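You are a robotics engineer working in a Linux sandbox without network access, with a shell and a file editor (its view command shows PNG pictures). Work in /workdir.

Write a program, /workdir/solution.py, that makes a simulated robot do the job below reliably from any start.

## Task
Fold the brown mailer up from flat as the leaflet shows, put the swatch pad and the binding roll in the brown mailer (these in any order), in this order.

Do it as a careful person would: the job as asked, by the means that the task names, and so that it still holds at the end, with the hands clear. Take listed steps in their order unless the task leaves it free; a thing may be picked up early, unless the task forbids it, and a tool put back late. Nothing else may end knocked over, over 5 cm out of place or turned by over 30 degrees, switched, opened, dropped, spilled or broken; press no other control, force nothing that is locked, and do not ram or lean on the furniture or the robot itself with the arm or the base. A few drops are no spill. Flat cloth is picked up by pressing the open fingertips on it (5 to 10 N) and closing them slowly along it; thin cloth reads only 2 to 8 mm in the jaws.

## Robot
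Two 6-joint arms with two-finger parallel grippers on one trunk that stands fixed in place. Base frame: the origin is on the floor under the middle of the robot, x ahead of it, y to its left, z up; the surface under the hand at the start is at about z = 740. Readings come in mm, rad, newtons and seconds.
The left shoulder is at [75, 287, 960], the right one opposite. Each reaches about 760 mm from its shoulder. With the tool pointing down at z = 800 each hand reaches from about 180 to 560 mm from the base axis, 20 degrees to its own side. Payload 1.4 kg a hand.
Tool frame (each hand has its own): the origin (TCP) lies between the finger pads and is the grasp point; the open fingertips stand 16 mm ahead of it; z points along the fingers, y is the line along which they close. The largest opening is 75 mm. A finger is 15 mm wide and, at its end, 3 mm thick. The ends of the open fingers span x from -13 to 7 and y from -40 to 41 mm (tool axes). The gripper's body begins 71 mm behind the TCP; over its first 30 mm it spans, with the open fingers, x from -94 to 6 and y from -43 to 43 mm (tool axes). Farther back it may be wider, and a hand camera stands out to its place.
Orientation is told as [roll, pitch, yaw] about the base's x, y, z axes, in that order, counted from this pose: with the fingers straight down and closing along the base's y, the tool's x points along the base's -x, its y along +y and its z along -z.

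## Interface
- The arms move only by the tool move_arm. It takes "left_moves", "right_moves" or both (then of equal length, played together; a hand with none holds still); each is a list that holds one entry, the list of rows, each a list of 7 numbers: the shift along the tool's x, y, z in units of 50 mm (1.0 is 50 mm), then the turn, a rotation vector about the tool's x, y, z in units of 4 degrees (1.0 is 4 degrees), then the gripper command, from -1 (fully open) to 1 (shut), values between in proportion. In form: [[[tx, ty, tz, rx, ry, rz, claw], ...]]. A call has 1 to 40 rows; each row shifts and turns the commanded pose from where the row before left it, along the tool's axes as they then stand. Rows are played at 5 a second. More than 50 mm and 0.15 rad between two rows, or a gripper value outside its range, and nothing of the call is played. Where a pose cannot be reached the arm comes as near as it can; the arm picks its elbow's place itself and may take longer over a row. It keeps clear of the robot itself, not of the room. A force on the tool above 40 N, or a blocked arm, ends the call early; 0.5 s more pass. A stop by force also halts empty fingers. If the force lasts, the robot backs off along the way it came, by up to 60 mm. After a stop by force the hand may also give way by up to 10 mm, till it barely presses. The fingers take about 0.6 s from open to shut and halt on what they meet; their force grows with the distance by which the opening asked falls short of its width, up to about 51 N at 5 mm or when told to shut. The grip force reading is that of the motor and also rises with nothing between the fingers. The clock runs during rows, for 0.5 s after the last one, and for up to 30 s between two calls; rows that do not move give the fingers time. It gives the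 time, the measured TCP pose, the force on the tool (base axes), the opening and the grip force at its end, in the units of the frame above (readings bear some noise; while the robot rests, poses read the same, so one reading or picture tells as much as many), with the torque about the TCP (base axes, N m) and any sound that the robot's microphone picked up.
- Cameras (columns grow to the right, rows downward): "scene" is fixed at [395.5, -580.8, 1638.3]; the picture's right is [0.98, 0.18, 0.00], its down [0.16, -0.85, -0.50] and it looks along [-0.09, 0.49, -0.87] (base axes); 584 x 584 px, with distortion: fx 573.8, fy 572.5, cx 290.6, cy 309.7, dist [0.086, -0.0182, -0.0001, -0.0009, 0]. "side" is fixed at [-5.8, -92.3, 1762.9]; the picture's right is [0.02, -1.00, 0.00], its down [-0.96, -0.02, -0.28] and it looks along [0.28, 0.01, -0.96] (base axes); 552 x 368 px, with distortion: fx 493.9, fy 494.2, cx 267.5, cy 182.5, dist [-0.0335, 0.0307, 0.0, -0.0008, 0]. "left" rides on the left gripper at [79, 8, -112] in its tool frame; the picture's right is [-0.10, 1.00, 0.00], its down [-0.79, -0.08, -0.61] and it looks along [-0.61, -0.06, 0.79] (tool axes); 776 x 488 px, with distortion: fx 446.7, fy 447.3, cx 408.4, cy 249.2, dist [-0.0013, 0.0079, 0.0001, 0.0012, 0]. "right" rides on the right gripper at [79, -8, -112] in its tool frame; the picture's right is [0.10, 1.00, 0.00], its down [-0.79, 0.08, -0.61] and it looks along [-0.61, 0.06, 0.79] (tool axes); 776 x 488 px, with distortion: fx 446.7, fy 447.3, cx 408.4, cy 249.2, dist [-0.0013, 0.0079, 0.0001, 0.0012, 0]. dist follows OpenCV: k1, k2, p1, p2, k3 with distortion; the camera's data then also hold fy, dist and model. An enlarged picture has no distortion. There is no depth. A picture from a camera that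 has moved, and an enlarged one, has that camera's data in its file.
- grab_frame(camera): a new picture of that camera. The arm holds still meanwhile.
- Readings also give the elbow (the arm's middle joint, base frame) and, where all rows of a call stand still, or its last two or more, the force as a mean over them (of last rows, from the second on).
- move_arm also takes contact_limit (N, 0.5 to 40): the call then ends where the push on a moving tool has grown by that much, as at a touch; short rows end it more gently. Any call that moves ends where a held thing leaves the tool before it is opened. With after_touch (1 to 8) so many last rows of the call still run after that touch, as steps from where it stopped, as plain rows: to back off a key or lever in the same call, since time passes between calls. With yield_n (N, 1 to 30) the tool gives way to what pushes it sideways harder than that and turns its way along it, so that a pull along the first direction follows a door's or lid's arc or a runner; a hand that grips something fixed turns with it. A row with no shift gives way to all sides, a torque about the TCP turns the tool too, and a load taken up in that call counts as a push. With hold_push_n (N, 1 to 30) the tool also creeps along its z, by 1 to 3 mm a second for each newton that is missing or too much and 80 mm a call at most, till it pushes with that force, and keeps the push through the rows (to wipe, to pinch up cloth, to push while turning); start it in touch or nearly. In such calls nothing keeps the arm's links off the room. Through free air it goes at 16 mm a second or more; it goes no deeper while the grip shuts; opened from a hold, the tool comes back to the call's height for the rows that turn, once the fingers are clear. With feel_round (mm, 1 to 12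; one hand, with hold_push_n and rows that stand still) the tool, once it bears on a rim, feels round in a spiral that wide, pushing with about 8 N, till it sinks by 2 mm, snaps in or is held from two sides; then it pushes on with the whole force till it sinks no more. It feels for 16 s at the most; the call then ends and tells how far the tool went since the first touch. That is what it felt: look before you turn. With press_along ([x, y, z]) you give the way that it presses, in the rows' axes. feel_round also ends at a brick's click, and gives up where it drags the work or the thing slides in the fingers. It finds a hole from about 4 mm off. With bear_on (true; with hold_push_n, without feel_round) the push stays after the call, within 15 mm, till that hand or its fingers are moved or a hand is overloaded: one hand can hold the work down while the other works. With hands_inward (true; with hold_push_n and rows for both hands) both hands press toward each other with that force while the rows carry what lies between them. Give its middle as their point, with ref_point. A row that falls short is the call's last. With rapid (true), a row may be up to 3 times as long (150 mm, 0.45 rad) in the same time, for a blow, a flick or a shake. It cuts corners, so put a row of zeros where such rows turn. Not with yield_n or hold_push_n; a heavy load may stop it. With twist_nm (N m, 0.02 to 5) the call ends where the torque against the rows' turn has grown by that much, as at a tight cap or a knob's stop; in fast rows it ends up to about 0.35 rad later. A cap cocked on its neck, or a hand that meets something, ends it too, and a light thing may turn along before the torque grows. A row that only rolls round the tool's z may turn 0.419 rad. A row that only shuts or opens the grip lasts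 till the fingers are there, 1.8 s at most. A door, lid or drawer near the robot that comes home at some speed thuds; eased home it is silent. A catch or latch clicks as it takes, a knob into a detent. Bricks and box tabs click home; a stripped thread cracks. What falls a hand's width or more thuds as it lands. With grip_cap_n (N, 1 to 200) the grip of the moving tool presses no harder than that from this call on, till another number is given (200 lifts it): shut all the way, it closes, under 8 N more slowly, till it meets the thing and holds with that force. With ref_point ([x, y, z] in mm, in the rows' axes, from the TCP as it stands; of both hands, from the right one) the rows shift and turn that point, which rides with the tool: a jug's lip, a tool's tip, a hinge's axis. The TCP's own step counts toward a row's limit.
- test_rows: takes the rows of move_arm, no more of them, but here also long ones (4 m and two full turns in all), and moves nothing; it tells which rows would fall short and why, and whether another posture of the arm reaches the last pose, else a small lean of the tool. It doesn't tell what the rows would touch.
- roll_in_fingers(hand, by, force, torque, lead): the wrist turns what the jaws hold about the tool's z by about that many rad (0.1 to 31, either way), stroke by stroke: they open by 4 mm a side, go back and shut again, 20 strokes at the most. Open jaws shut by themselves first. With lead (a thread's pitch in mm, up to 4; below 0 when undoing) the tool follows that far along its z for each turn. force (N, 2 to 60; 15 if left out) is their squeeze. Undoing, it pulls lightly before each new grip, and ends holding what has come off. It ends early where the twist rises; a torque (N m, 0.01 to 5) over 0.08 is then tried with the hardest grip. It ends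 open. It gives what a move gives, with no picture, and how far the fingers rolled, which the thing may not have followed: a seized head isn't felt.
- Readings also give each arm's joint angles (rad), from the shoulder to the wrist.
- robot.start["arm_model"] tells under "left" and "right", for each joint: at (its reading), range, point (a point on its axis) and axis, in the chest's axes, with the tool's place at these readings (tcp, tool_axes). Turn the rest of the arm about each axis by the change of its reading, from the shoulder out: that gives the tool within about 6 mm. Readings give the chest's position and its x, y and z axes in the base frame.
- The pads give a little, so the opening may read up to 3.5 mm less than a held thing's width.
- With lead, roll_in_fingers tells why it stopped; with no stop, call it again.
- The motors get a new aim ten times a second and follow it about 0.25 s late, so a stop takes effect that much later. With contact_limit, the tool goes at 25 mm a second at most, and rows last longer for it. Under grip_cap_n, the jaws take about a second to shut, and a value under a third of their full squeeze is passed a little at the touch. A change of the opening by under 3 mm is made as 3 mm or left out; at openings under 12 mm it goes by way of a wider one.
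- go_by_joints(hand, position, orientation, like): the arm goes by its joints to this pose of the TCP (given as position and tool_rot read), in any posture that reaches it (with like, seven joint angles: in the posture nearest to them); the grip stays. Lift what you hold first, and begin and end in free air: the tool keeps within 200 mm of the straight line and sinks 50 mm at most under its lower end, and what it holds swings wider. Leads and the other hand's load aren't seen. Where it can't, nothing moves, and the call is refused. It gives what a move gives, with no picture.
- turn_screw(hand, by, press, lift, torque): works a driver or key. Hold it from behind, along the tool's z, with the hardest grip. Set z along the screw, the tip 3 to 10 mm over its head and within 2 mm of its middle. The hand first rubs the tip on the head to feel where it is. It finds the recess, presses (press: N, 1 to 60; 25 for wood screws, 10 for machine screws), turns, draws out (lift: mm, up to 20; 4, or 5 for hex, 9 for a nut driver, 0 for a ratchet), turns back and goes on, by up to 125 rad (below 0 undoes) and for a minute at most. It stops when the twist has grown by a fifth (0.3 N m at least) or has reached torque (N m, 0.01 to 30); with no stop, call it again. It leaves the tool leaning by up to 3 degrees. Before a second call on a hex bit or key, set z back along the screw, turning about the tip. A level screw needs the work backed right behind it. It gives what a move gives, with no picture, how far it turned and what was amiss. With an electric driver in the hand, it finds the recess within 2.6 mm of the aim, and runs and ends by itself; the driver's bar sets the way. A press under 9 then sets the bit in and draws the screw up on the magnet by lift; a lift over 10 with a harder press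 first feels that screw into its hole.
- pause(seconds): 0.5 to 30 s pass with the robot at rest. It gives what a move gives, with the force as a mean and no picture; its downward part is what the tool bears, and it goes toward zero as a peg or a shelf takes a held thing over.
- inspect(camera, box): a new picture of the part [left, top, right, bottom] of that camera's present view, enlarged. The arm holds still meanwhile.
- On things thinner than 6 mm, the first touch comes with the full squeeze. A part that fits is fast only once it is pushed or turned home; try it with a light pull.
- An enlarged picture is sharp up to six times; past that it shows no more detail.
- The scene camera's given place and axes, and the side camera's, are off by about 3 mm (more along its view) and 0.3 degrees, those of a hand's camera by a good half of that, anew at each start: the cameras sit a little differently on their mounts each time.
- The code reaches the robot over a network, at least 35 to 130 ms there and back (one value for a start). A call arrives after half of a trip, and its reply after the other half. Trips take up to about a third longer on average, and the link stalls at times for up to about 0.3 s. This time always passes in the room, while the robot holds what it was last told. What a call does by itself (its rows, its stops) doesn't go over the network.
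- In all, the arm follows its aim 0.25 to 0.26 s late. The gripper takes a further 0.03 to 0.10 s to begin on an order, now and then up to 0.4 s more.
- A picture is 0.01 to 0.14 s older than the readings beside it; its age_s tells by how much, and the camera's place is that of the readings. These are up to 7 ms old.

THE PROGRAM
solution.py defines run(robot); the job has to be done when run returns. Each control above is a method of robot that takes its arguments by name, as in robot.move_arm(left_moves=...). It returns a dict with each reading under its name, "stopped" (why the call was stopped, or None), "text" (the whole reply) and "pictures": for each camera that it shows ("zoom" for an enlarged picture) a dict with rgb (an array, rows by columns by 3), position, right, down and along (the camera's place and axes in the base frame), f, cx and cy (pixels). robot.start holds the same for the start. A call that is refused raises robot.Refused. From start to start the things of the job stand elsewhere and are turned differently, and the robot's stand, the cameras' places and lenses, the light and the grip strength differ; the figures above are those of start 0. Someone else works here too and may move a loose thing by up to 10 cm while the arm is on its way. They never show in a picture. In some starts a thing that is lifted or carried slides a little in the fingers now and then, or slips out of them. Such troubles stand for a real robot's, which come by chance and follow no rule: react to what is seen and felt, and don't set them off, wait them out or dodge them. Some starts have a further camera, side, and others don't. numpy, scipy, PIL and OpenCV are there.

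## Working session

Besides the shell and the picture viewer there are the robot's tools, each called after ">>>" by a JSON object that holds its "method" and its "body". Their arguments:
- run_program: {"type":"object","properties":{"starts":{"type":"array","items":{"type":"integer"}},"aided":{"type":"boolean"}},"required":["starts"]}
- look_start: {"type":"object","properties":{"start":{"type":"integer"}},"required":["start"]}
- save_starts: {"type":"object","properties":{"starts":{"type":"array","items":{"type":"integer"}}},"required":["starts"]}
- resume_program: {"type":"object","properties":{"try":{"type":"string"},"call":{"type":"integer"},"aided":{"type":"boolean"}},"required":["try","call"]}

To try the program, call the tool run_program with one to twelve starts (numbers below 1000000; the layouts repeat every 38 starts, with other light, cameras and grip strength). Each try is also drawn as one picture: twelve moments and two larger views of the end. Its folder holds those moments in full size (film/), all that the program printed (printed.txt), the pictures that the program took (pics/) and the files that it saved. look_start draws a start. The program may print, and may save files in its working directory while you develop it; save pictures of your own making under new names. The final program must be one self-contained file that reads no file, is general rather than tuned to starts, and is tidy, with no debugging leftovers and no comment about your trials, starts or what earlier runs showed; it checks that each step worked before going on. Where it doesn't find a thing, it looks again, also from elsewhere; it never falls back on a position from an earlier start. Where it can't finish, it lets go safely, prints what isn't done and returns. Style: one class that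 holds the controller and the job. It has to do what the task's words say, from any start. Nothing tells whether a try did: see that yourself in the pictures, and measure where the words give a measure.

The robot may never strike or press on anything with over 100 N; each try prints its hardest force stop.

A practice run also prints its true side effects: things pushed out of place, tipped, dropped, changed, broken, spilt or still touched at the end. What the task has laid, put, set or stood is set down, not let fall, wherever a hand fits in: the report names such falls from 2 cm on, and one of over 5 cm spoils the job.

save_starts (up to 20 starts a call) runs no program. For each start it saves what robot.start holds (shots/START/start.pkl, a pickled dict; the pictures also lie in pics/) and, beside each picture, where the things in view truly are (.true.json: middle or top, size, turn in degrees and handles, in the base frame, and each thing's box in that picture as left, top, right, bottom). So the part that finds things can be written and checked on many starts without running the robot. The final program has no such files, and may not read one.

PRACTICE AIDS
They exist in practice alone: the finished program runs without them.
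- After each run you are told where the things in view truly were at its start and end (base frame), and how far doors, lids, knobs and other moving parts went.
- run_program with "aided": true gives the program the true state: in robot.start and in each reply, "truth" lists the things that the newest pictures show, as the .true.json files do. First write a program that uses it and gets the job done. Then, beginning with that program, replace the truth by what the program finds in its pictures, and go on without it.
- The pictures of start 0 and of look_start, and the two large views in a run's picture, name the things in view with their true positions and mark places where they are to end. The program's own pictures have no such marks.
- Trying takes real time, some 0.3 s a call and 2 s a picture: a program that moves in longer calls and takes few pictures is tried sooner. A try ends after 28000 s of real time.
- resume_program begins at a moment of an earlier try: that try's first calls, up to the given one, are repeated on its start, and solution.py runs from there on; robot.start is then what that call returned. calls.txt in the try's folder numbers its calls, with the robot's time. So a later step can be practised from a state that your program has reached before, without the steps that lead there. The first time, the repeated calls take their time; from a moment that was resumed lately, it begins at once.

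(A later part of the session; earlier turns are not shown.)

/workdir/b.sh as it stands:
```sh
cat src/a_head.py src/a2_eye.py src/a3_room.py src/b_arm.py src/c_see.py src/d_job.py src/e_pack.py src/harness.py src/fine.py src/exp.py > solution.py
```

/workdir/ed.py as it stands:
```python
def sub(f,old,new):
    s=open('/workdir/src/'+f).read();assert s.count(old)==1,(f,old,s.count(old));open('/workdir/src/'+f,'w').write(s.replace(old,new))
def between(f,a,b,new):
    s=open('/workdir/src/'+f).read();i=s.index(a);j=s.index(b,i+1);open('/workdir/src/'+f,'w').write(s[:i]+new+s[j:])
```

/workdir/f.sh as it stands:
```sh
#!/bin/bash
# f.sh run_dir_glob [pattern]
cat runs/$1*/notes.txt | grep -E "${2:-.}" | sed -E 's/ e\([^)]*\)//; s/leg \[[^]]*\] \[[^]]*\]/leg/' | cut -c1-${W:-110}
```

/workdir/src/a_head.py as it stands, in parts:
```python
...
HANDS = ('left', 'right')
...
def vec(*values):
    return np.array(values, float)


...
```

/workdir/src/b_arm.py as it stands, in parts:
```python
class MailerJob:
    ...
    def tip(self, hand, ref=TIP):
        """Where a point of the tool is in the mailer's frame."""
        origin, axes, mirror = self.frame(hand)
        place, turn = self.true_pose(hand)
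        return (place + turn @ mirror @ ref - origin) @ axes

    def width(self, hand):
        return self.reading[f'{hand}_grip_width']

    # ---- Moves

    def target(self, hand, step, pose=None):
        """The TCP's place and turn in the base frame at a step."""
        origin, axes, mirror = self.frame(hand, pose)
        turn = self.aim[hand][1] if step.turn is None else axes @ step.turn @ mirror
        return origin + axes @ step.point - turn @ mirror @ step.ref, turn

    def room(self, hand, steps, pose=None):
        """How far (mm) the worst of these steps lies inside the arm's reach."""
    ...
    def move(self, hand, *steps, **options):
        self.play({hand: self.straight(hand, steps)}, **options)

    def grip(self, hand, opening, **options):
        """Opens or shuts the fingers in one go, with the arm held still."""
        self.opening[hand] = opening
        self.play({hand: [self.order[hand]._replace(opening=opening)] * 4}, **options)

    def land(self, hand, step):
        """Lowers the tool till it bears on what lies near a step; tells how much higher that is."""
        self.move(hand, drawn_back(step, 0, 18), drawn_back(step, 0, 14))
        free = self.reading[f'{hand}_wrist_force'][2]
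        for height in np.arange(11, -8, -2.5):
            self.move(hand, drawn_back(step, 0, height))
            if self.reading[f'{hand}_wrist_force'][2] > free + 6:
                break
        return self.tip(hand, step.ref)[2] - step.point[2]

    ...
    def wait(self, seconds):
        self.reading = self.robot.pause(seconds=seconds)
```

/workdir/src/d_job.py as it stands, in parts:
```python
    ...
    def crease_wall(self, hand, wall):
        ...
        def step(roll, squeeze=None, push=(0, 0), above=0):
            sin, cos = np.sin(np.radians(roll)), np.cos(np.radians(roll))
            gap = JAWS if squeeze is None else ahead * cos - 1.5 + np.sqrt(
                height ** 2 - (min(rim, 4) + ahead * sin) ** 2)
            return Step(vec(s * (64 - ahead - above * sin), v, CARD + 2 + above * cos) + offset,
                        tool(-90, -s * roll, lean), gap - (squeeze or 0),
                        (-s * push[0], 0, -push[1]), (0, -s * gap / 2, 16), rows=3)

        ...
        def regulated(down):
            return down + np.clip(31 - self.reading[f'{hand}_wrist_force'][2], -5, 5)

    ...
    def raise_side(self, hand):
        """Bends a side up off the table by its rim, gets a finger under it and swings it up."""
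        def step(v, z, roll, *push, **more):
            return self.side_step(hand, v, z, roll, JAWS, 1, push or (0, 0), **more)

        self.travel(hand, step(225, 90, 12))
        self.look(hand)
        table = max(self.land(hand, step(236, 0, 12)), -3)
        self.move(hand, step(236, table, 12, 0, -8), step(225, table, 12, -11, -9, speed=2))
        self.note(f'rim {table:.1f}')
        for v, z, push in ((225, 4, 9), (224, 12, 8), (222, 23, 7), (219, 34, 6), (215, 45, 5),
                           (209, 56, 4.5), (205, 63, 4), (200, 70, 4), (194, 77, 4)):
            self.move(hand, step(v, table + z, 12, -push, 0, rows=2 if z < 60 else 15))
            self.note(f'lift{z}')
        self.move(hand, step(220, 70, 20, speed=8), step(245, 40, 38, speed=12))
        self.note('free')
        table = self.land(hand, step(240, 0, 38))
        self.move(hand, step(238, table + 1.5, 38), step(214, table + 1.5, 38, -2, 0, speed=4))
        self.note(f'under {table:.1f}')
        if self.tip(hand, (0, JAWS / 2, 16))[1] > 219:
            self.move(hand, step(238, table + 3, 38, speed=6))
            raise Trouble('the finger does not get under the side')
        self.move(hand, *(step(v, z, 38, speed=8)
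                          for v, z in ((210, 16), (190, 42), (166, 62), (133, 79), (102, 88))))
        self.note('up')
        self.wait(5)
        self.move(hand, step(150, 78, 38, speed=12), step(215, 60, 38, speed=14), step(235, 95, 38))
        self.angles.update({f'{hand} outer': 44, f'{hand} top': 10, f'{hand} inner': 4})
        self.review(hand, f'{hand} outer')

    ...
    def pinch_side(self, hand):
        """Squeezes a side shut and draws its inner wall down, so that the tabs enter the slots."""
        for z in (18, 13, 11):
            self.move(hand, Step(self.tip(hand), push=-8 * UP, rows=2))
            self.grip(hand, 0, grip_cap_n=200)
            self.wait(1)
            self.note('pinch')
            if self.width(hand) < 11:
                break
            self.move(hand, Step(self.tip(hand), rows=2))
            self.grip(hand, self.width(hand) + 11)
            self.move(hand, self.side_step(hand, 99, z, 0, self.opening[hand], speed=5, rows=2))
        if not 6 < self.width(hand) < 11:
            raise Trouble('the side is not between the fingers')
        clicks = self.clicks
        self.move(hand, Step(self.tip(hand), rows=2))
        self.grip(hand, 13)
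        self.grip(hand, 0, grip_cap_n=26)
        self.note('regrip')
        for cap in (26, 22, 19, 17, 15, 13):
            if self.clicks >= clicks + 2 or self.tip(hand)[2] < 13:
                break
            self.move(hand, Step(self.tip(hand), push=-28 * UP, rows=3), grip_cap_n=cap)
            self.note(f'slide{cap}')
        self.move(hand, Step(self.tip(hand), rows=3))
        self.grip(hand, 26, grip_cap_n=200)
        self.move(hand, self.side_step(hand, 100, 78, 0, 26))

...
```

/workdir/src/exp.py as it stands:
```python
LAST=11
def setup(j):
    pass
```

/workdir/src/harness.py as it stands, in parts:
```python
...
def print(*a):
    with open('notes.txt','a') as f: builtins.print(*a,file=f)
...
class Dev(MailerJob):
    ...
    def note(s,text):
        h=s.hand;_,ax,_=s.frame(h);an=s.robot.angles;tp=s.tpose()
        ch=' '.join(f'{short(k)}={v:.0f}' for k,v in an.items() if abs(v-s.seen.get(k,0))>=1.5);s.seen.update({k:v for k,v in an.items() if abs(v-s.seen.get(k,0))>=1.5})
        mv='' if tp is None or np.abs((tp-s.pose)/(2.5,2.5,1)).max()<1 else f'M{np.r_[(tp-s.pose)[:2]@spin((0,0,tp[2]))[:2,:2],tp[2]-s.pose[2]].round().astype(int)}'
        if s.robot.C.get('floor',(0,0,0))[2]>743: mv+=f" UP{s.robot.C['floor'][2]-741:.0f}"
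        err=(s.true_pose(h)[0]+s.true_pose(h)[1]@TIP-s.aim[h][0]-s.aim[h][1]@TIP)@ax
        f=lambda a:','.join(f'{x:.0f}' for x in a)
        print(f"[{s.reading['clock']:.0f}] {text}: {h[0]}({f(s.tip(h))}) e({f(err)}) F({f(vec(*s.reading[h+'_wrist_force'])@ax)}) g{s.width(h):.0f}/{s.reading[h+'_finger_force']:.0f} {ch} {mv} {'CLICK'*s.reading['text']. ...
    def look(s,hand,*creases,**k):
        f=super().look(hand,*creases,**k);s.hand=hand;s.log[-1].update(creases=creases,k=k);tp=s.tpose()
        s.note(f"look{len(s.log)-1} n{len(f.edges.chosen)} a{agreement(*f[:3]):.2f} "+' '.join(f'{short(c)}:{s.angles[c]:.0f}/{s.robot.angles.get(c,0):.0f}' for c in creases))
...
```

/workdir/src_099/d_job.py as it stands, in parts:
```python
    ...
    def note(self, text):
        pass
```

>>> {"method": "resume_program", "body": {"try": "104_start7", "call": 254, "aided": true}}

```text
start 7: the program ran to its end; ended at 760 s after 139 calls; force stops 0; side effects: mailer is still touched; picture: runs/112_start7/film.png
truly, at the start (base frame, mm): brown mailer middle [434.0, 243.0, 741.0], turned -45.0 degrees; swatch pad middle [412.0, -35.0, 752.0], turned -41.0 degrees; brown mailer inside top [437.0, 246.0, 743.0], turned -45.0 degrees; binding roll middle [292.0, -22.0, 756.0], turned -62.0 degrees; brown mailer left front ear middle [278.0, 268.0, 741.0], turned to -0.0 degrees (shut 90.0, open 0.0); brown mailer front wall middle [369.0, 177.0, 741.0], turned to 0.0 degrees (shut 90.0, open 0.0); brown mailer left outer wall middle [340.0, 336.0, 741.0], turned to 0.0 degrees (shut 90.0, open 0.0); brown mailer left wall top middle [317.0, 359.0, 741.0], turned to 0.0 degrees (shut 90.0, open 0.0); brown mailer left inner wall middle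 [294.0, 381.0, 741.0], turned to 0.0 degrees (shut 90.0, open 0.0); tray middle [389.0, -235.0, 767.0], turned -90.0 degrees; brown mailer left back ear middle [408.0, 398.0, 741.0], turned to 0.0 degrees (shut 90.0, open 0.0); brown mailer back wall middle [500.0, 309.0, 741.0], turned to -0.0 degrees (shut 90.0, open 0.0); cloth middle [380.0, -579.0, 741.0], its own corners [[245.0, -392.0, 741.0], [246.0, -752.0, 742.0], [506.0, -761.0, 741.0], [506.0, -401.0, 741.0]], 100% lying open; brown mailer right front ear middle [461.0, 87.0, 741.0], turned to -0.0 degrees (shut 90.0, open 0.0); green tag middle [555.0, -420.0, 780.0], turned -90.0 degrees; brown mailer right outer wall middle [528.0, 149.0, 741.0], turned to 0.0 degrees (shut 90.0, open 0.0)
truly, at the end (base frame, mm): brown mailer middle [401.0, 210.0, 741.0], turned -68.0 degrees; swatch pad middle [537.0, -92.0, 752.0], turned 3.0 degrees; brown mailer inside top [405.0, 212.0, 743.0], turned -68.0 degrees; binding roll middle [292.0, -22.0, 756.0], turned -62.0 degrees; brown mailer right back ear middle [477.0, 133.0, 775.0], turned to 90.2 degrees (shut 90.0, open 0.0); brown mailer right front ear middle [402.0, 103.0, 773.0], turned to 90.6 degrees (shut 90.0, open 0.0); brown mailer back wall middle [467.0, 236.0, 770.0], turned to 77.5 degrees (shut 90.0, open 0.0); brown mailer front wall middle [339.0, 185.0, 770.0], turned to 82.6 degrees (shut 90.0, open 0.0); brown mailer right outer wall middle [450.0, 87.0, 742.0], turned to 0.2 degrees (shut 90.0, open 0.0); brown mailer right wall top middle [462.0, 57.0, 742.0], turned to -0.0 degrees (shut 90.0, open 0.0); brown mailer lid middle [485.0, 243.0, 859.0], turned to 0.1 degrees (shut 90.0, open 0.0); brown mailer left back ear middle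 [404.0, 318.0, 775.0], turned to 92.4 degrees (shut 90.0, open 0.0); brown mailer left front ear middle [329.0, 288.0, 773.0], turned to 91.0 degrees (shut 90.0, open 0.0); brown mailer right lid wing middle [527.0, 138.0, 861.0], turned to 0.2 degrees (shut 90.0, open 0.0); brown mailer right inner wall middle [474.0, 27.0, 742.0], turned to -0.1 degrees (shut 90.0, open 0.0); brown mailer left outer wall middle [353.0, 334.0, 742.0], turned to 0.4 degrees (shut 90.0, open 0.0)
truly, parts that move: brown mailer left front ear turns from 90 (shut) to 0 (open) degrees: -0 at the start, -0 to 91.2 on the way, 91 at the end; brown mailer front wall turns from 90 (shut) to 0 (open) degrees: 0 at the start, 0 to 82.8 on the way, 82.6 at the end; brown mailer left outer wall turns from 90 (shut) to 0 (open) degrees: 0 at the start, 0 to 14.7 on the way, 0.4 at the end; brown mailer left wall top turns from 90 (shut) to 0 (open) degrees: 0 at the start, -1.2 to 14.2 on the way, -0.1 at the end; brown mailer left inner wall turns from 90 (shut) to 0 (open) degrees: 0 at the start, -1.3 to 13.2 on the way, 0.1 at the end; brown mailer left back ear turns from 90 (shut) to 0 (open) degrees: 0 at the start, 0 to 92.6 on the way, 92.4 at the end; brown mailer back wall turns from 90 (shut) to 0 (open) degrees: -0 at the start, -0 to 77.5 on the way, 77.5 at the end; brown mailer right front ear turns from 90 (shut) to 0 (open) degrees: -0 at the start, -0 to 90.8 on the way, 90.6 at the end
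```

```bash
cd /workdir; W=110 ./f.sh 112_start7 | grep -v saw | grep -vE "\] (160,64|128,82|101,89|86,85|93,75|107,68|119,58|145,62|150,66|122,74|104,77|86,76)" | head -120
```

```text
resumed /workdir/runs/104_start7/states.pkl 8
== stage 8 at 543.1
[545] look0 n51 a0.88 : l(-16,191,102) F(2,0,0) g74/0 Lfe=91 front=83 Lbe=93 back=78 Rfe=91 Rbe=90  
[553] rim 1.3: l(-13,190,12) F(1,11,7) g75/2   
[554] lift4: l(-13,190,15) F(0,7,-2) g75/2 Lo=2  
[555] lift12: l(-14,189,23) F(2,6,-1) g75/2 Lt=3 Li=3  
[556] lift23: l(-14,187,33) F(-1,5,0) g75/2 Lo=4 Lt=7 Li=6  
[557] lift34: l(-14,183,45) F(0,5,0) g75/1 Lo=8 Lt=9 Li=9  
[558] lift45: l(-14,178,55) F(0,5,0) g75/2 Lo=11 Lt=12 Li=11  
[559] lift56: l(-14,172,66) F(0,4,0) g75/1 Lo=15 Lt=14 Li=13  
[563] lift63: l(-15,160,76) F(0,0,-2) g74/0 Lo=1 Lt=-1 Li=-1  
[566] lift70: l(-15,154,84) F(-1,0,0) g74/0   
[570] lift77: l(-14,147,91) F(0,1,-1) g74/0   
[572] free: l(-14,216,66) F(-1,-2,1) g74/0   
[580] under 2.1: l(-15,181,32) F(1,0,-1) g74/0   
[585] up: l(-14,73,114) F(2,1,0) g74/0   
[595] look1 n187 a0.99 Lo:-1/1: l(-68,219,151) F(2,0,-2) g74/0   
[595] RETRY left outer: l(-68,219,151) F(2,0,-2) g74/0   
[598] look2 n41 a0.91 : l(-13,191,101) F(-1,1,2) g74/0   
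[608] rim 0.7: l(-12,192,11) F(-1,12,12) g75/2   
[608] lift4: l(-13,190,14) F(0,7,-1) g75/2   
[610] lift12: l(-13,189,22) F(0,7,-1) g75/2 Lo=3 Lt=2 Li=2  
[610] lift23: l(-13,187,33) F(2,7,-1) g75/2 Lt=6 Li=6  
[612] lift34: l(-13,184,44) F(0,4,0) g75/2 Lo=8 Lt=8 Li=8  
[612] lift45: l(-13,179,57) F(0,4,0) g75/2 Lo=12 Lt=11 Li=10  
[613] lift56: l(-14,164,69) F(0,1,-1) g74/0 Lo=0 Lt=-0 Li=0  
[617] lift63: l(-14,159,76) F(-2,0,1) g74/0   
[621] lift70: l(-14,154,84) F(0,1,-1) g74/0   
[624] lift77: l(-13,148,91) F(-1,1,0) g74/0   
[627] free: l(-12,216,66) F(-2,-1,1) g74/0   
[635] under 1.7: l(-15,183,31) F(1,2,0) g74/0   
[640] up: l(-13,74,115) F(1,1,0) g74/0   
[650] look3 n188 a0.99 Lo:-2/0: l(-66,221,151) F(1,1,-2) g74/0   
[650] RETRY left outer: l(-66,221,151) F(1,1,-2) g74/0   
[654] look4 n46 a0.94 : l(-12,191,102) F(-3,0,-1) g74/0   
[663] rim 1.0: l(-12,190,12) F(-2,11,7) g75/2   
[664] lift4: l(-12,190,15) F(0,7,0) g75/2   
[665] lift12: l(-12,190,24) F(1,7,-1) g75/2 Lo=4 Lt=3 Li=2  
[666] lift23: l(-13,187,34) F(1,7,0) g75/2 Lo=6 Lt=6 Li=6  
[667] lift34: l(-13,184,45) F(-1,4,-1) g75/2 Lo=9 Lt=8 Li=8  
[668] lift45: l(-13,170,59) F(-1,1,-2) g74/0 Lo=0 Lt=-1 Li=-0  
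[668] lift56: l(-13,162,70) F(-1,0,-2) g74/0   
[672] lift63: l(-12,159,77) F(1,1,0) g74/0   
[676] lift70: l(-12,154,85) F(0,0,-1) g74/0   
[680] lift77: l(-12,148,92) F(1,0,-1) g74/0   
[682] free: l(-10,217,68) F(-1,-1,0) g74/0   
[690] under 1.8: l(-13,183,31) F(1,0,-1) g74/0   
[695] up: l(-11,76,115) F(0,1,0) g74/0   
[705] look5 n188 a0.99 Lo:-1/0: l(-66,221,152) F(-1,0,-2) g74/0   
[705] RETRY left outer: l(-66,221,152) F(-1,0,-2) g74/0   
[708] look6 n46 a0.97 : l(-11,192,102) F(0,0,0) g74/0   
[717] rim 1.1: l(-12,189,12) F(0,11,1) g75/2   
[718] lift4: l(-12,189,17) F(-3,7,0) g75/2 Lo=3  
[719] lift12: l(-12,188,25) F(0,7,0) g75/2 Lt=3 Li=2  
[720] lift23: l(-13,186,36) F(-3,6,1) g75/2 Lo=6 Lt=6 Li=6  
[721] lift34: l(-12,181,47) F(-1,5,0) g75/2 Lo=9 Lt=9 Li=9  
[722] lift45: l(-12,170,61) F(2,0,-1) g74/0 Lo=0 Lt=-0 Li=0  
[723] lift56: l(-12,162,72) F(-1,0,-2) g74/0   
[726] lift63: l(-11,159,78) F(1,0,-1) g74/0   
[730] lift70: l(-10,155,85) F(1,0,0) g74/0   
[734] lift77: l(-10,149,92) F(0,0,0) g74/0   
[736] free: l(-8,218,68) F(-2,-1,1) g74/0   
[744] under 2.0: l(-11,182,33) F(1,1,0) g74/0   
[749] up: l(-9,75,116) F(2,2,0) g74/0   
[760] look7 n186 a0.99 Lo:-2/0: l(-62,221,154) F(2,-1,0) g74/0   
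[760] RETRY left outer: l(-62,221,154) F(2,-1,0) g74/0   
EXC Trouble the crease of the left outer panel does not stay folded ['bend:1017']
[760] end: l(-62,221,154) F(2,-1,0) g74/0   
[760] end: r(15,34,10) F(0,1,20) g50/0   
```

```bash
cd /workdir; rm -f runs/112_start7/states.pkl; cat > e1_.py <<'EOF'
from ed import *
between('d_job.py','''        for v, z, push in ((225, 4, 9)''','''        self.note('free')''','''        low = self.tip(hand)[2]
        for z in (4, 12, 22, 31, 38, 43, 47, 50, 53, 56):
            self.move(hand, step(163 + np.sqrt(62 ** 2 - z ** 2), table + z, 12,
                                 -max(9 - z / 16, 6.5), 0, rows=2))
            self.note(f'lift{z}')
            if self.tip(hand)[2] > low + 45.5:
                break
        self.wait(4)
        self.note('held')
        self.move(hand, step(222, 42, 20, speed=8), step(245, 35, 38, speed=10))
''')
EOF
python3 e1_.py; sh b.sh
```

```text
(no output)
```

>>> {"method": "resume_program", "body": {"try": "104_start7", "call": 254, "aided": true}}

```text
start 7: the program ran to its end; ended at 893 s after 256 calls; force stops 2, the hardest at 40 N; side effects: mailer is still touched; picture: runs/113_start7/film.png
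truly, at the start (base frame, mm): brown mailer middle [434.0, 243.0, 741.0], turned -45.0 degrees; swatch pad middle [412.0, -35.0, 752.0], turned -41.0 degrees; brown mailer inside top [437.0, 246.0, 743.0], turned -45.0 degrees; binding roll middle [292.0, -22.0, 756.0], turned -62.0 degrees; brown mailer left front ear middle [278.0, 268.0, 741.0], turned to -0.0 degrees (shut 90.0, open 0.0); brown mailer front wall middle [369.0, 177.0, 741.0], turned to 0.0 degrees (shut 90.0, open 0.0); brown mailer left outer wall middle [340.0, 336.0, 741.0], turned to 0.0 degrees (shut 90.0, open 0.0); brown mailer left wall top middle [317.0, 359.0, 741.0], turned to 0.0 degrees (shut 90.0, open 0.0); brown mailer left inner wall middle [294.0, 381.0, 741.0], turned to 0.0 degrees (shut 90.0, open 0.0); tray middle [389.0, -235.0, 767.0], turned -90.0 degrees; brown mailer left back ear middle [408.0, 398.0, 741.0], turned to 0.0 degrees (shut 90.0, open 0.0); brown mailer back wall middle [500.0, 309.0, 741.0], turned to -0.0 degrees (shut 90.0, open 0.0); cloth middle [380.0, -579.0, 741.0], its own corners [[245.0, -392.0, 741.0], [246.0, -752.0, 742.0], [506.0, -761.0, 741.0], [506.0, -401.0, 741.0]], 100% lying open; brown mailer right front ear middle [461.0, 87.0, 741.0], turned to -0.0 degrees (shut 90.0, open 0.0); green tag middle [555.0, -420.0, 780.0], turned -90.0 degrees; brown mailer right outer wall middle [528.0, 149.0, 741.0], turned to 0.0 degrees (shut 90.0, open 0.0)
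truly, at the end (base frame, mm): brown mailer middle [403.0, 211.0, 741.0], turned -69.0 degrees; swatch pad middle [537.0, -92.0, 752.0], turned 3.0 degrees; brown mailer inside top [407.0, 213.0, 743.0], turned -69.0 degrees; binding roll middle [292.0, -22.0, 756.0], turned -62.0 degrees; brown mailer left inner wall middle [368.0, 301.0, 771.0], turned to 86.2 degrees (shut 90.0, open 0.0); brown mailer left outer wall middle [366.0, 308.0, 771.0], turned to 89.5 degrees (shut 90.0, open 0.0); brown mailer back wall middle [463.0, 235.0, 771.0], turned to 89.3 degrees (shut 90.0, open 0.0); brown mailer left back ear middle [400.0, 318.0, 770.0], turned to 89.6 degrees (shut 90.0, open 0.0); brown mailer left front ear middle [334.0, 292.0, 770.0], turned to 89.6 degrees (shut 90.0, open 0.0); brown mailer left wall top middle [367.0, 305.0, 799.0], turned to 93.1 degrees (shut 90.0, open 0.0); brown mailer front wall middle [343.0, 188.0, 770.0], turned to 89.4 degrees (shut 90.0, open 0.0); brown mailer lid middle [465.0, 235.0, 862.0], turned to -0.4 degrees (shut 90.0, open 0.0); brown mailer right inner wall middle [438.0, 121.0, 770.0], turned to 86.4 degrees (shut 90.0, open 0.0); brown mailer right outer wall middle [441.0, 115.0, 771.0], turned to 89.6 degrees (shut 90.0, open 0.0); brown mailer right back ear middle [473.0, 131.0, 770.0], turned to 89.6 degrees (shut 90.0, open 0.0); brown mailer right front ear middle [406.0, 105.0, 770.0], turned to 89.6 degrees (shut 90.0, open 0.0)
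truly, parts that move: brown mailer left front ear turns from 90 (shut) to 0 (open) degrees: -0 at the start, -0 to 108.7 on the way, 89.6 at the end; brown mailer front wall turns from 90 (shut) to 0 (open) degrees: 0 at the start, 0 to 89.4 on the way, 89.4 at the end; brown mailer left outer wall turns from 90 (shut) to 0 (open) degrees: 0 at the start, 0 to 92.3 on the way, 89.5 at the end; brown mailer left wall top turns from 90 (shut) to 0 (open) degrees: 0 at the start, 0 to 115 on the way, 93.1 at the end; brown mailer left inner wall turns from 90 (shut) to 0 (open) degrees: 0 at the start, -0.1 to 111.3 on the way, 86.2 at the end; brown mailer left back ear turns from 90 (shut) to 0 (open) degrees: 0 at the start, 0 to 102 on the way, 89.6 at the end; brown mailer back wall turns from 90 (shut) to 0 (open) degrees: -0 at the start, -0 to 89.3 on the way, 89.3 at the end; brown mailer right front ear turns from 90 (shut) to 0 (open) degrees: -0 at the start, -0 to 90.9 on the way, 89.6 at the end
```

```bash
cd /workdir; cat > g.sh <<'EOF'
#!/bin/bash
W=${W:-110} ./f.sh $1 | grep -v "saw" | grep -vE "\] (160,64|128,82|101,89|86,85|93,75|107,68|119,58|145,62|150,66|122,74|104,77|86,76|lift4|lift12|lift22|lift31|leg|probe|over1|slid:)"
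EOF
chmod +x g.sh; ./g.sh 113_start7 | head -100
```

```text
resumed /workdir/runs/104_start7/states.pkl 8
== stage 8 at 543.1
[545] look0 n51 a0.87 : l(-15,191,102) F(2,0,0) g74/0 Lfe=91 front=83 Lbe=93 back=78 Rfe=91 Rbe=90  
[553] rim 1.4: l(-13,191,12) F(0,11,7) g75/2   
[558] lift38: l(-14,179,49) F(2,6,1) g75/2 Lt=17 Li=15  
[565] held: l(-14,168,58) F(0,6,2) g75/2   
[567] free: l(-14,217,61) F(-2,-1,0) g74/0 Lt=16 Li=3  
[574] under 2.3: l(-16,182,32) F(1,1,-1) g75/1   
[579] up: l(-14,76,111) F(0,1,0) g75/0 Lo=62 Lt=57 Li=13  
[590] look1 n144 a0.65 Lo:37/33: l(-68,221,152) F(-1,1,0) g74/0 Lo=33 Lt=30 Li=4  
== stage 9 at 589.6
[602] 76,77: l(-14,80,78) F(2,1,2) g13/0 Lo=90 Lt=55 Li=11 Lbe=96  
[607] 129,47: l(-14,138,47) F(-1,-1,4) g13/0 Lo=21 Lt=115  
[612] held: l(-14,138,47) F(1,0,2) g13/0   
[615] 175,70: l(-13,181,69) F(1,0,-2) g13/0 Lt=67  
[624] 68,70: l(-15,88,59) F(0,4,0) g45/1 Lfe=101 Lo=92 Lt=70 Li=7 Lbe=101 back=79  
[626] 67,59: l(-15,86,54) F(-2,4,5) g44/0 Lfe=109 Lt=66 Li=28  
[627] 69,43: l(-14,89,42) F(-1,3,6) g35/1 Lfe=97 Lt=62 Li=67 Lbe=95  
[628] 73,30: l(-13,91,32) F(-2,2,6) g32/2 Lfe=92 Lt=65 Li=80 Lbe=94 back=82  
[630] brush: l(-13,98,27) F(0,0,0) g22/2 Lt=68 Li=94 Lbe=92  
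[631] 85,23: l(-13,97,25) F(-2,1,1) g21/2 Lfe=90 Lo=89 Lt=74 Li=89 back=83  
[636] pinch: l(-13,101,25) F(-1,4,6) g8/51 Lt=70 Li=110 Lbe=90  
[640] regrip: l(-13,102,25) F(-2,1,0) g9/25   
[642] slide26: l(-13,103,23) F(-4,1,28) g9/26 Lt=76 Li=104  
[643] slide22: l(-13,104,22) F(-1,0,27) g9/21 front=87 Lt=82 Li=99 back=86  CLICKCLICK
[655] press14: l(-15,98,64) F(-1,2,16) g0/39 Lt=94 Li=86 back=88  
[656] press22: l(-15,98,64) F(-1,2,24) g0/40   
[660] look2 n167 a0.91 : l(-70,216,148) F(1,-1,-1) g0/39 lid=-2  
== stage 10 at 659.8
[672] hold: l(13,33,11) F(-4,4,24) g50/0  M[ 2 -3  0] 
[682] look5 n50 a0.94 : r(-16,189,94) F(0,1,0) g75/0   
[690] rim -0.6: r(-19,195,8) F(-2,13,17) g75/1   
[695] lift38: r(-15,157,46) F(0,1,-1) g75/0   
[702] held: r(-14,148,57) F(0,0,-1) g75/0   
[704] free: r(-15,220,57) F(3,0,0) g75/0   
[712] under -0.6: r(-17,207,22) F(-6,17,20) g75/0   
[714] TROUBLE the finger does not get under the side: r(-18,212,26) F(-3,0,2) g75/0   
[718] look6 n205 a0.99 Ro:1/0: r(-74,218,148) F(-3,1,-1) g75/0   
[718] RETRY right outer: r(-74,218,148) F(-3,1,-1) g75/0   
[722] look7 n53 a0.94 : r(-10,189,99) F(4,-2,0) g75/0   
[731] rim -0.4: r(-10,191,10) F(-3,11,15) g75/0   
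[734] TROUBLE a move ended early (stopped in row 2 (left hand): the force on the tool passed its limit at 40 N
[738] look8 n207 a0.99 Ro:2/1: r(-69,218,149) F(-3,1,-1) g75/0   
[738] RETRY right outer: r(-69,218,149) F(-3,1,-1) g75/0   
[740] look9 n54 a0.97 : r(-9,188,101) F(4,-2,0) g75/0   
[750] rim -0.3: r(-10,186,11) F(2,12,14) g75/0   
[755] lift38: r(-11,174,47) F(-3,7,1) g75/0 Rt=14 Ri=14  
[761] held: r(-10,156,60) F(0,2,1) g75/0 Ro=4 Rt=41  
[763] free: r(-8,213,61) F(0,0,1) g75/0 Ro=0 Rt=20 Ri=1  
[771] under 0.1: r(-10,177,30) F(1,0,1) g75/0   
[776] up: r(-9,73,115) F(-2,1,1) g75/0 Ro=70 Rt=49 Ri=7  
[787] look10 n168 a0.84 Ro:40/38: r(-70,217,151) F(-4,1,-1) g75/0 Ro=38 Rt=28 Ri=1  
== stage 11 at 786.9
[799] 76,77: r(-10,75,81) F(-1,1,2) g13/0 Rt=57 Ri=8  
[804] 129,47: r(-11,133,48) F(2,-1,2) g13/0 Ro=20 Rt=119  
[809] held: r(-11,133,48) F(1,-1,2) g13/0   
[812] 175,70: r(-10,178,69) F(-1,-1,0) g13/0 Rt=69  
[822] 68,70: r(-12,84,60) F(-1,5,0) g45/1 Ro=90 Rt=76  
[824] 67,59: r(-12,84,53) F(-2,3,1) g42/1 Rt=93  
[825] 69,43: r(-12,85,44) F(-1,3,6) g36/2 Rt=100 Ri=19  
[826] 73,30: r(-11,87,37) F(-5,4,6) g33/2 Ri=37  
[828] 85,23: r(-10,94,31) F(0,0,6) g22/2 Ri=58  
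[832] pinch: r(-9,92,32) F(2,3,10) g17/43 Rt=84 Ri=80  
[843] TROUBLE a move ended early (stopped in row 1 (left hand): the force on the tool passed its limit at 40 N
[849] look11 n141 a0.95 : r(-70,219,146) F(1,0,0) g22/0 Rt=70  
[849] RETRY side: r(-70,219,146) F(1,0,0) g22/0   
[859] 68,70: r(-11,85,58) F(-2,4,0) g44/1   
[860] 67,59: r(-14,84,51) F(-2,2,0) g44/0   
[862] 69,43: r(-15,86,37) F(-2,2,0) g38/0   
[863] 73,30: r(-14,88,31) F(3,-1,1) g33/0   
[864] 85,23: r(-11,95,24) F(2,-2,0) g22/1 Ro=89 Rt=79 Ri=86  
[868] pinch: r(-17,97,18) F(-3,3,2) g8/51 Ro=90 Rt=71 Ri=110  
[872] regrip: r(-18,98,15) F(-2,3,0) g8/36   
[874] slide26: r(-17,96,11) F(2,0,27) g8/35   
[888] press14: r(-8,94,65) F(-1,1,18) g0/36 front=89 Rt=94 Ri=86  
[889] press22: r(-9,93,64) F(0,0,25) g0/36   
[893] look12 n160 a0.99 : r(-69,218,149) F(2,-1,0) g0/36   
== stage 12 at 893.1
```

```bash
cd /workdir; cat > e1_.py <<'EOF'
from ed import *
sub('d_job.py','''        self.move(hand, step(236, table, 12, 0, -8), step(225, table, 12, -11, -9, speed=2))
        self.note(f'rim {table:.1f}')
''','''        self.move(hand, step(236, table, 12, 0, -6))
        for _ in range(4):
            self.move(hand, step(225, table, 12, -11, -7, speed=2, rows=3))
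            self.note(f'rim {table:.1f}')
            if abs(self.bearing(hand) - 7) < 3:
                break
            table += (self.bearing(hand) - 7) / 5
''')
sub('d_job.py','''        table = self.land(hand, step(240, 0, 38))
        self.move(hand, step(238, table + 1.5, 38), step(214, table + 1.5, 38, -2, 0, speed=4))
''','''        table = self.land(hand, step(240, 0, 38))
        self.move(hand, step(238, table + 4, 38, rows=3), step(214, table + 4, 38, -2, 0, speed=4))
''')
sub('d_job.py','step(238, table + 3, 38, speed=6)','step(238, table + 5, 38, speed=6)')
sub('d_job.py','self.grip(hand, 0, grip_cap_n=26)','self.grip(hand, 6.5, grip_cap_n=26)')
sub('d_job.py',"31 - self.reading[f'{hand}_wrist_force'][2]","31 - self.bearing(hand)")
sub('b_arm.py',"free = self.reading[f'{hand}_wrist_force'][2]","free = self.bearing(hand)")
sub('b_arm.py',"if self.reading[f'{hand}_wrist_force'][2] > free + 6:","if self.bearing(hand) > free + 6:")
sub('b_arm.py',"    # ---- Moves\n","""    def bearing(self, hand):
        \"\"\"How hard the tool presses down.\"\"\"
        return self.reading[f'{hand}_wrist_force'][2]

    # ---- Moves
""")
sub('harness.py',"""        f=lambda a:','.join(f'{x:.0f}' for x in a)
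        print(f"[{""","""        f=lambda a:','.join(f'{x:.0f}' for x in a)
        o=vec(*s.reading[HANDS[h=='left']+'_wrist_force'])
        if np.linalg.norm(o)>28 or 8<np.linalg.norm(o)<11: mv+=f' H({f(o)})'
        print(f"[{""")
EOF
python3 e1_.py; printf 'LAST=15\ndef setup(j):\n    pass\n' > src/exp.py; sh b.sh; grep -n -B3 -A3 "40 N" runs/113_start7/calls.txt | cut -c1-220 | head -30; sed -n 1,5p runs/113_start7/calls.txt | cut -c1-200
```

```text
1 9.1 s move_arm
2 9.1 s grab_frame
3 9.2 s grab_frame
4 10.8 s move_arm
5 10.8 s grab_frame
```

>>> {"method": "run_program", "body": {"starts": [0,31,11,20], "aided": true}}

```text
start 0: the program ran to its end; ended at 249 s after 151 calls; force stops 4, the hardest at 40 N; side effects: mailer is still touched; picture: runs/114_start0/film.png
truly, at the start (base frame, mm): brown mailer middle [264.0, 113.0, 741.0], turned -97.0 degrees; swatch pad middle [365.0, -191.0, 752.0], turned 107.0 degrees; brown mailer inside top [268.0, 113.0, 743.0], turned -97.0 degrees; binding roll middle [259.0, -192.0, 756.0], turned -101.0 degrees; brown mailer front wall middle [171.0, 124.0, 741.0], turned to 0.0 degrees (shut 90.0, open 0.0); brown mailer right outer wall middle [248.0, -18.0, 741.0], turned to 0.0 degrees (shut 90.0, open 0.0); brown mailer back wall middle [356.0, 102.0, 741.0], turned to -0.0 degrees (shut 90.0, open 0.0); tray middle [289.0, -385.0, 767.0], turned -90.0 degrees; brown mailer right front ear middle [157.0, -4.0, 741.0], turned to -0.0 degrees (shut 90.0, open 0.0); brown mailer right wall top middle [244.0, -51.0, 741.0], turned to 0.0 degrees (shut 90.0, open 0.0); brown mailer right back ear middle [340.0, -25.0, 741.0], turned to 0.0 degrees (shut 90.0, open 0.0); brown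 mailer right inner wall middle [240.0, -82.0, 741.0], turned to 0.0 degrees (shut 90.0, open 0.0); brown mailer left outer wall middle [279.0, 245.0, 741.0], turned to 0.0 degrees (shut 90.0, open 0.0); brown mailer left front ear middle [188.0, 252.0, 741.0], turned to -0.0 degrees (shut 90.0, open 0.0); brown mailer left back ear middle [370.0, 230.0, 741.0], turned to 0.0 degrees (shut 90.0, open 0.0); brown mailer lid middle [447.0, 91.0, 741.0], turned to -0.0 degrees (shut 90.0, open 0.0)
truly, at the end (base frame, mm): brown mailer middle [381.0, 129.0, 741.0], turned -83.0 degrees; swatch pad middle [365.0, -204.0, 752.0], turned -1.0 degrees; brown mailer inside top [385.0, 130.0, 743.0], turned -83.0 degrees; binding roll middle [259.0, -192.0, 756.0], turned -101.0 degrees; brown mailer front wall middle [291.0, 117.0, 751.0], turned to 19.6 degrees (shut 90.0, open 0.0); brown mailer right outer wall middle [398.0, -2.0, 742.0], turned to 0.3 degrees (shut 90.0, open 0.0); brown mailer right front ear middle [308.0, -10.0, 751.0], turned to 0.3 degrees (shut 90.0, open 0.0); brown mailer right wall top middle [402.0, -34.0, 742.0], turned to 0.2 degrees (shut 90.0, open 0.0); brown mailer back wall middle [473.0, 141.0, 749.0], turned to 15.7 degrees (shut 90.0, open 0.0); brown mailer right back ear middle [488.0, 13.0, 749.0], turned to 0.3 degrees (shut 90.0, open 0.0); brown mailer right inner wall middle [407.0, -66.0, 742.0], turned to -0.1 degrees (shut 90.0, open 0.0); brown mailer left inner wall middle [356.0, 324.0, 742.0], turned to -0.0 degrees (shut 90.0, open 0.0); brown mailer left front ear middle [275.0, 245.0, 751.0], turned to 0.0 degrees (shut 90.0, open 0.0); brown mailer left wall top middle [360.0, 293.0, 742.0], turned to 0.2 degrees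 (shut 90.0, open 0.0); brown mailer left outer wall middle [364.0, 261.0, 741.0], turned to 0.0 degrees (shut 90.0, open 0.0); brown mailer lid middle [560.0, 152.0, 773.0], turned to -1.4 degrees (shut 90.0, open 0.0)
truly, parts that move: brown mailer front wall turns from 90 (shut) to 0 (open) degrees: 0 at the start, 0 to 41.6 on the way, 19.6 at the end; brown mailer right outer wall turns from 90 (shut) to 0 (open) degrees: 0 at the start, 0 to 0.5 on the way, 0.3 at the end; brown mailer back wall turns from 90 (shut) to 0 (open) degrees: -0 at the start, -0 to 46.9 on the way, 15.7 at the end; brown mailer right front ear turns from 90 (shut) to 0 (open) degrees: -0 at the start, -0 to 0.4 on the way, 0.3 at the end; brown mailer right wall top turns from 90 (shut) to 0 (open) degrees: 0 at the start, 0 to 0.5 on the way, 0.2 at the end; brown mailer right back ear turns from 90 (shut) to 0 (open) degrees: 0 at the start, 0 to 0.3 on the way, 0.3 at the end; brown mailer right inner wall turns from 90 (shut) to 0 (open) degrees: 0 at the start, -0.1 to 0 on the way, -0.1 at the end; brown mailer left outer wall turns from 90 (shut) to 0 (open) degrees: 0 at the start, 0 to 0.8 on the way, 0 at the end

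start 31: the program ran to its end; ended at 298 s after 156 calls; force stops 0; side effects: mailer is still touched; picture: runs/114_start31/film.png
truly, at the start (base frame, mm): brown mailer middle [422.0, -22.0, 741.0], turned -70.0 degrees; swatch pad middle [375.0, -246.0, 752.0], turned -159.0 degrees; brown mailer inside top [426.0, -21.0, 743.0], turned -70.0 degrees; binding roll middle [254.0, -223.0, 756.0], turned 75.0 degrees; brown mailer right front ear middle [380.0, -175.0, 741.0], turned to -0.0 degrees (shut 90.0, open 0.0); brown mailer right wall top middle [479.0, -177.0, 741.0], turned to 0.0 degrees (shut 90.0, open 0.0); brown mailer right outer wall middle [468.0, -147.0, 741.0], turned to 0.0 degrees (shut 90.0, open 0.0); brown mailer right inner wall middle [490.0, -207.0, 741.0], turned to 0.0 degrees (shut 90.0, open 0.0); brown mailer front wall middle [335.0, -54.0, 741.0], turned to 0.0 degrees (shut 90.0, open 0.0); tray middle [389.0, -435.0, 767.0], turned -90.0 degrees; brown mailer right back ear middle [553.0, -111.0, 741.0], turned to 0.0 degrees (shut 90.0, open 0.0); brown mailer left inner wall middle [355.0, 162.0, 741.0], turned to 0.0 degrees (shut 90.0, open 0.0); door lever middle [714.0, 511.0, 1021.0], turned to -0.0 degrees (shut 0.0, open 40.0); brown mailer left wall top middle [365.0, 132.0, 741.0], turned to 0.0 degrees (shut 90.0, open 0.0); brown mailer left front ear middle [292.0, 67.0, 741.0], turned to -0.0 degrees (shut 90.0, open 0.0); brown mailer back wall middle [510.0, 10.0, 741.0], turned to -0.0 degrees (shut 90.0, open 0.0)
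truly, at the end (base frame, mm): brown mailer middle [430.0, 67.0, 741.0], turned -80.0 degrees; swatch pad middle [368.0, -251.0, 752.0], turned 152.0 degrees; brown mailer inside top [434.0, 68.0, 743.0], turned -80.0 degrees; binding roll middle [254.0, -223.0, 756.0], turned 75.0 degrees; brown mailer back wall middle [495.0, 79.0, 771.0], turned to 86.8 degrees (shut 90.0, open 0.0); brown mailer left outer wall middle [407.0, 198.0, 741.0], turned to 0.0 degrees (shut 90.0, open 0.0); brown mailer front wall middle [340.0, 51.0, 749.0], turned to 15.5 degrees (shut 90.0, open 0.0); brown mailer left back ear middle [480.0, 206.0, 769.0], turned to -15.6 degrees (shut 90.0, open 0.0); brown mailer right front ear middle [364.0, -75.0, 749.0], turned to 0.3 degrees (shut 90.0, open 0.0); brown mailer left wall top middle [401.0, 230.0, 742.0], turned to 0.4 degrees (shut 90.0, open 0.0); brown mailer lid middle [499.0, 80.0, 862.0], turned to 0.4 degrees (shut 90.0, open 0.0); brown mailer left front ear middle [318.0, 178.0, 749.0], turned to 1.2 degrees (shut 90.0, open 0.0); brown mailer left lid wing middle [479.0, 191.0, 863.0], turned to 1.4 degrees (shut 90.0, open 0.0); brown mailer left inner wall middle [395.0, 261.0, 742.0], turned to -0.0 degrees (shut 90.0, open 0.0); brown mailer right outer wall middle [454.0, -63.0, 742.0], turned to 0.0 degrees (shut 90.0, open 0.0); brown mailer right back ear middle [525.0, -45.0, 769.0], turned to -15.6 degrees (shut 90.0, open 0.0)
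truly, parts that move: brown mailer right front ear turns from 90 (shut) to 0 (open) degrees: -0 at the start, -0 to 0.4 on the way, 0.3 at the end; brown mailer right wall top turns from 90 (shut) to 0 (open) degrees: 0 at the start, 0 to 0.5 on the way, 0.2 at the end; brown mailer right outer wall turns from 90 (shut) to 0 (open) degrees: 0 at the start, 0 to 0.4 on the way, 0 at the end; brown mailer right inner wall turns from 90 (shut) to 0 (open) degrees: 0 at the start, -0.1 to 0 on the way, -0.1 at the end; brown mailer front wall turns from 90 (shut) to 0 (open) degrees: 0 at the start, 0 to 34.5 on the way, 15.5 at the end; brown mailer right back ear turns from 90 (shut) to 0 (open) degrees: 0 at the start, -31.7 to 0.3 on the way, -15.6 at the end; brown mailer left inner wall turns from 90 (shut) to 0 (open) degrees: 0 at the start, 0 to 0 on the way, -0 at the end; door lever turns from 0 (shut) to 40 (open) degrees: -0 at the start, -0 to -0 on the way, -0 at the end

start 11: the program ran to its end; ended at 442 s after 226 calls; force stops 1, the hardest at 40 N; side effects: mailer is still touched; picture: runs/114_start11/film.png
truly, at the start (base frame, mm): brown mailer middle [285.0, 270.0, 741.0], turned -93.0 degrees; swatch pad middle [414.0, 10.0, 752.0], turned 32.0 degrees; brown mailer inside top [289.0, 269.0, 743.0], turned -93.0 degrees; binding roll middle [278.0, -19.0, 756.0], turned -172.0 degrees; tray middle [339.0, -235.0, 767.0], turned -90.0 degrees; brown mailer left wall top middle [294.0, 434.0, 741.0], turned to 0.0 degrees (shut 90.0, open 0.0); brown mailer left outer wall middle [292.0, 402.0, 741.0], turned to 0.0 degrees (shut 90.0, open 0.0); brown mailer left inner wall middle [296.0, 466.0, 741.0],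 turned to 0.0 degrees (shut 90.0, open 0.0); brown mailer left back ear middle [383.0, 393.0, 741.0], turned to 0.0 degrees (shut 90.0, open 0.0); green tag middle [505.0, -420.0, 780.0], turned -90.0 degrees; brown mailer left front ear middle [200.0, 403.0, 741.0], turned to -0.0 degrees (shut 90.0, open 0.0); brown mailer left lid wing middle [477.0, 372.0, 741.0], turned to 0.0 degrees (shut 90.0, open 0.0); brown mailer back wall middle [378.0, 264.0, 741.0], turned to -0.0 degrees (shut 90.0, open 0.0); cloth middle [330.0, -579.0, 741.0], its own corners [[195.0, -392.0, 741.0], [196.0, -752.0, 742.0], [456.0, -761.0, 741.0], [455.0, -401.0, 741.0]], 100% lying open; red tag middle [565.0, -420.0, 780.0], turned -90.0 degrees; brown mailer front wall middle [192.0, 275.0, 741.0], turned to 0.0 degrees (shut 90.0, open 0.0)
truly, at the end (base frame, mm): brown mailer middle [381.0, 205.0, 741.0], turned -75.0 degrees; swatch pad middle [316.0, -85.0, 767.0], turned 2.0 degrees; brown mailer inside top [385.0, 206.0, 743.0], turned -75.0 degrees; binding roll middle [278.0, -19.0, 756.0], turned -172.0 degrees; brown mailer back wall middle [446.0, 222.0, 770.0], turned to 83.8 degrees (shut 90.0, open 0.0); brown mailer left outer wall middle [347.0, 333.0, 742.0], turned to 0.1 degrees (shut 90.0, open 0.0); brown mailer left back ear middle [417.0, 347.0, 769.0], turned to -9.6 degrees (shut 90.0, open 0.0); brown mailer front wall middle [293.0, 181.0, 751.0], turned to 20.2 degrees (shut 90.0, open 0.0); brown mailer right front ear middle [327.0, 58.0, 751.0], turned to 0.2 degrees (shut 90.0, open 0.0); brown mailer lid middle [455.0, 225.0, 861.0], turned to -0.1 degrees (shut 90.0, open 0.0); brown mailer left wall top middle [338.0, 364.0, 742.0], turned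 to 0.1 degrees (shut 90.0, open 0.0); brown mailer left front ear middle [261.0, 306.0, 751.0], turned to 0.6 degrees (shut 90.0, open 0.0); brown mailer left lid wing middle [426.0, 334.0, 863.0], turned to 1.3 degrees (shut 90.0, open 0.0); brown mailer left inner wall middle [330.0, 395.0, 742.0], turned to -0.0 degrees (shut 90.0, open 0.0); brown mailer right outer wall middle [415.0, 77.0, 741.0], turned to 0.0 degrees (shut 90.0, open 0.0); brown mailer right back ear middle [483.0, 99.0, 769.0], turned to -9.6 degrees (shut 90.0, open 0.0)
truly, parts that move: brown mailer left wall top turns from 90 (shut) to 0 (open) degrees: 0 at the start, 0 to 0.5 on the way, 0.1 at the end; brown mailer left outer wall turns from 90 (shut) to 0 (open) degrees: 0 at the start, -0.1 to 2.4 on the way, 0.1 at the end; brown mailer left inner wall turns from 90 (shut) to 0 (open) degrees: 0 at the start, 0 to 0 on the way, -0 at the end; brown mailer left back ear turns from 90 (shut) to 0 (open) degrees: 0 at the start, -22.5 to 7.4 on the way, -9.6 at the end; brown mailer left front ear turns from 90 (shut) to 0 (open) degrees: -0 at the start, -0 to 0.7 on the way, 0.6 at the end; brown mailer left lid wing turns from 90 (shut) to 0 (open) degrees: 0 at the start, -0.1 to 3.9 on the way, 1.3 at the end; brown mailer back wall turns from 90 (shut) to 0 (open) degrees: -0 at the start, -0.1 to 144.3 on the way, 83.8 at the end; brown mailer front wall turns from 90 (shut) to 0 (open) degrees: 0 at the start, 0 to 43.1 on the way, 20.2 at the end

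start 20: the program ran to its end; ended at 423 s after 213 calls; force stops 0; side effects: ks tray was pushed out of place; mailer is still touched; picture: runs/114_start20/film.png
truly, at the start (base frame, mm): brown mailer middle [426.0, 260.0, 741.0], turned -70.0 degrees; swatch pad middle [574.0, -34.0, 752.0], turned 54.0 degrees; brown mailer inside top [430.0, 261.0, 743.0], turned -70.0 degrees; binding roll middle [428.0, -23.0, 756.0], turned -144.0 degrees; brown mailer front wall middle [339.0, 228.0, 741.0], turned to 0.0 degrees (shut 90.0, open 0.0); brown mailer left front ear middle [296.0, 349.0, 741.0], turned to -0.0 degrees (shut 90.0, open 0.0); brown mailer left outer wall middle [381.0, 384.0, 741.0], turned to 0.0 degrees (shut 90.0, open 0.0); brown mailer right front ear middle [383.0, 108.0, 741.0], turned to -0.0 degrees (shut 90.0, open 0.0); cloth middle [480.0, -579.0, 741.0], its own corners [[345.0, -392.0, 741.0], [346.0, -752.0, 742.0], [606.0, -761.0, 741.0], [606.0, -401.0, 741.0]], 100% lying open; brown mailer left wall top middle [370.0, 415.0, 741.0], turned to 0.0 degrees (shut 90.0, open 0.0); brown mailer right outer wall middle [471.0, 135.0, 741.0], turned to 0.0 degrees (shut 90.0, open 0.0); brown mailer left inner wall middle [359.0, 445.0, 741.0], turned to 0.0 degrees (shut 90.0, open 0.0); tray middle [489.0, -235.0, 767.0], turned -90.0 degrees; brown mailer back wall middle [514.0, 291.0, 741.0], turned to -0.0 degrees (shut 90.0, open 0.0); brown mailer right wall top middle [482.0, 105.0, 741.0], turned to 0.0 degrees (shut 90.0, open 0.0); brown mailer left back ear middle [469.0, 412.0, 741.0], turned to 0.0 degrees (shut 90.0, open 0.0)
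truly, at the end (base frame, mm): brown mailer middle [383.0, 219.0, 741.0], turned -76.0 degrees; swatch pad middle [574.0, -34.0, 752.0], turned 54.0 degrees; brown mailer inside top [386.0, 220.0, 743.0], turned -76.0 degrees; binding roll middle [438.0, -101.0, 756.0], turned -108.0 degrees; brown mailer back wall middle [449.0, 236.0, 770.0], turned to 81.8 degrees (shut 90.0, open 0.0); brown mailer left outer wall middle [350.0, 348.0, 742.0], turned to 0.1 degrees (shut 90.0, open 0.0); brown mailer left back ear middle [418.0, 360.0, 769.0], turned to -0.6 degrees (shut 90.0, open 0.0); brown mailer front wall middle [294.0, 197.0, 752.0], turned to 20.4 degrees (shut 90.0, open 0.0); brown mailer right front ear middle [327.0, 73.0, 751.0], turned to -0.0 degrees (shut 90.0, open 0.0); brown mailer lid middle [461.0, 239.0, 861.0], turned to 0.1 degrees (shut 90.0, open 0.0); brown mailer left wall top middle [342.0, 379.0, 742.0], turned to 0.4 degrees (shut 90.0, open 0.0); brown mailer left lid wing middle [433.0, 349.0, 862.0], turned to 1.3 degrees (shut 90.0, open 0.0); brown mailer left front ear middle [264.0, 322.0, 751.0], turned to 0.1 degrees (shut 90.0, open 0.0); brown mailer left inner wall middle [335.0, 410.0, 742.0], turned to -0.0 degrees (shut 90.0, open 0.0); brown mailer right outer wall middle [415.0, 90.0, 741.0], turned to 0.0 degrees (shut 90.0, open 0.0); brown mailer right back ear middle [480.0, 111.0, 769.0], turned to -0.6 degrees (shut 90.0, open 0.0)
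truly, parts that move: brown mailer front wall turns from 90 (shut) to 0 (open) degrees: 0 at the start, 0 to 43 on the way, 20.4 at the end; brown mailer left front ear turns from 90 (shut) to 0 (open) degrees: -0 at the start, -0 to 0.2 on the way, 0.1 at the end; brown mailer left outer wall turns from 90 (shut) to 0 (open) degrees: 0 at the start, 0 to 0.8 on the way, 0.1 at the end; brown mailer right front ear turns from 90 (shut) to 0 (open) degrees: -0 at the start, -0 to -0 on the way, -0 at the end; brown mailer left wall top turns from 90 (shut) to 0 (open) degrees: 0 at the start, 0 to 0.5 on the way, 0.4 at the end; brown mailer right outer wall turns from 90 (shut) to 0 (open) degrees: 0 at the start, -0.3 to 0.3 on the way, 0 at the end; brown mailer left inner wall turns from 90 (shut) to 0 (open) degrees: 0 at the start, 0 to 0 on the way, -0 at the end; brown mailer back wall turns from 90 (shut) to 0 (open) degrees: -0 at the start, -0 to 141.9 on the way, 81.8 at the end
```

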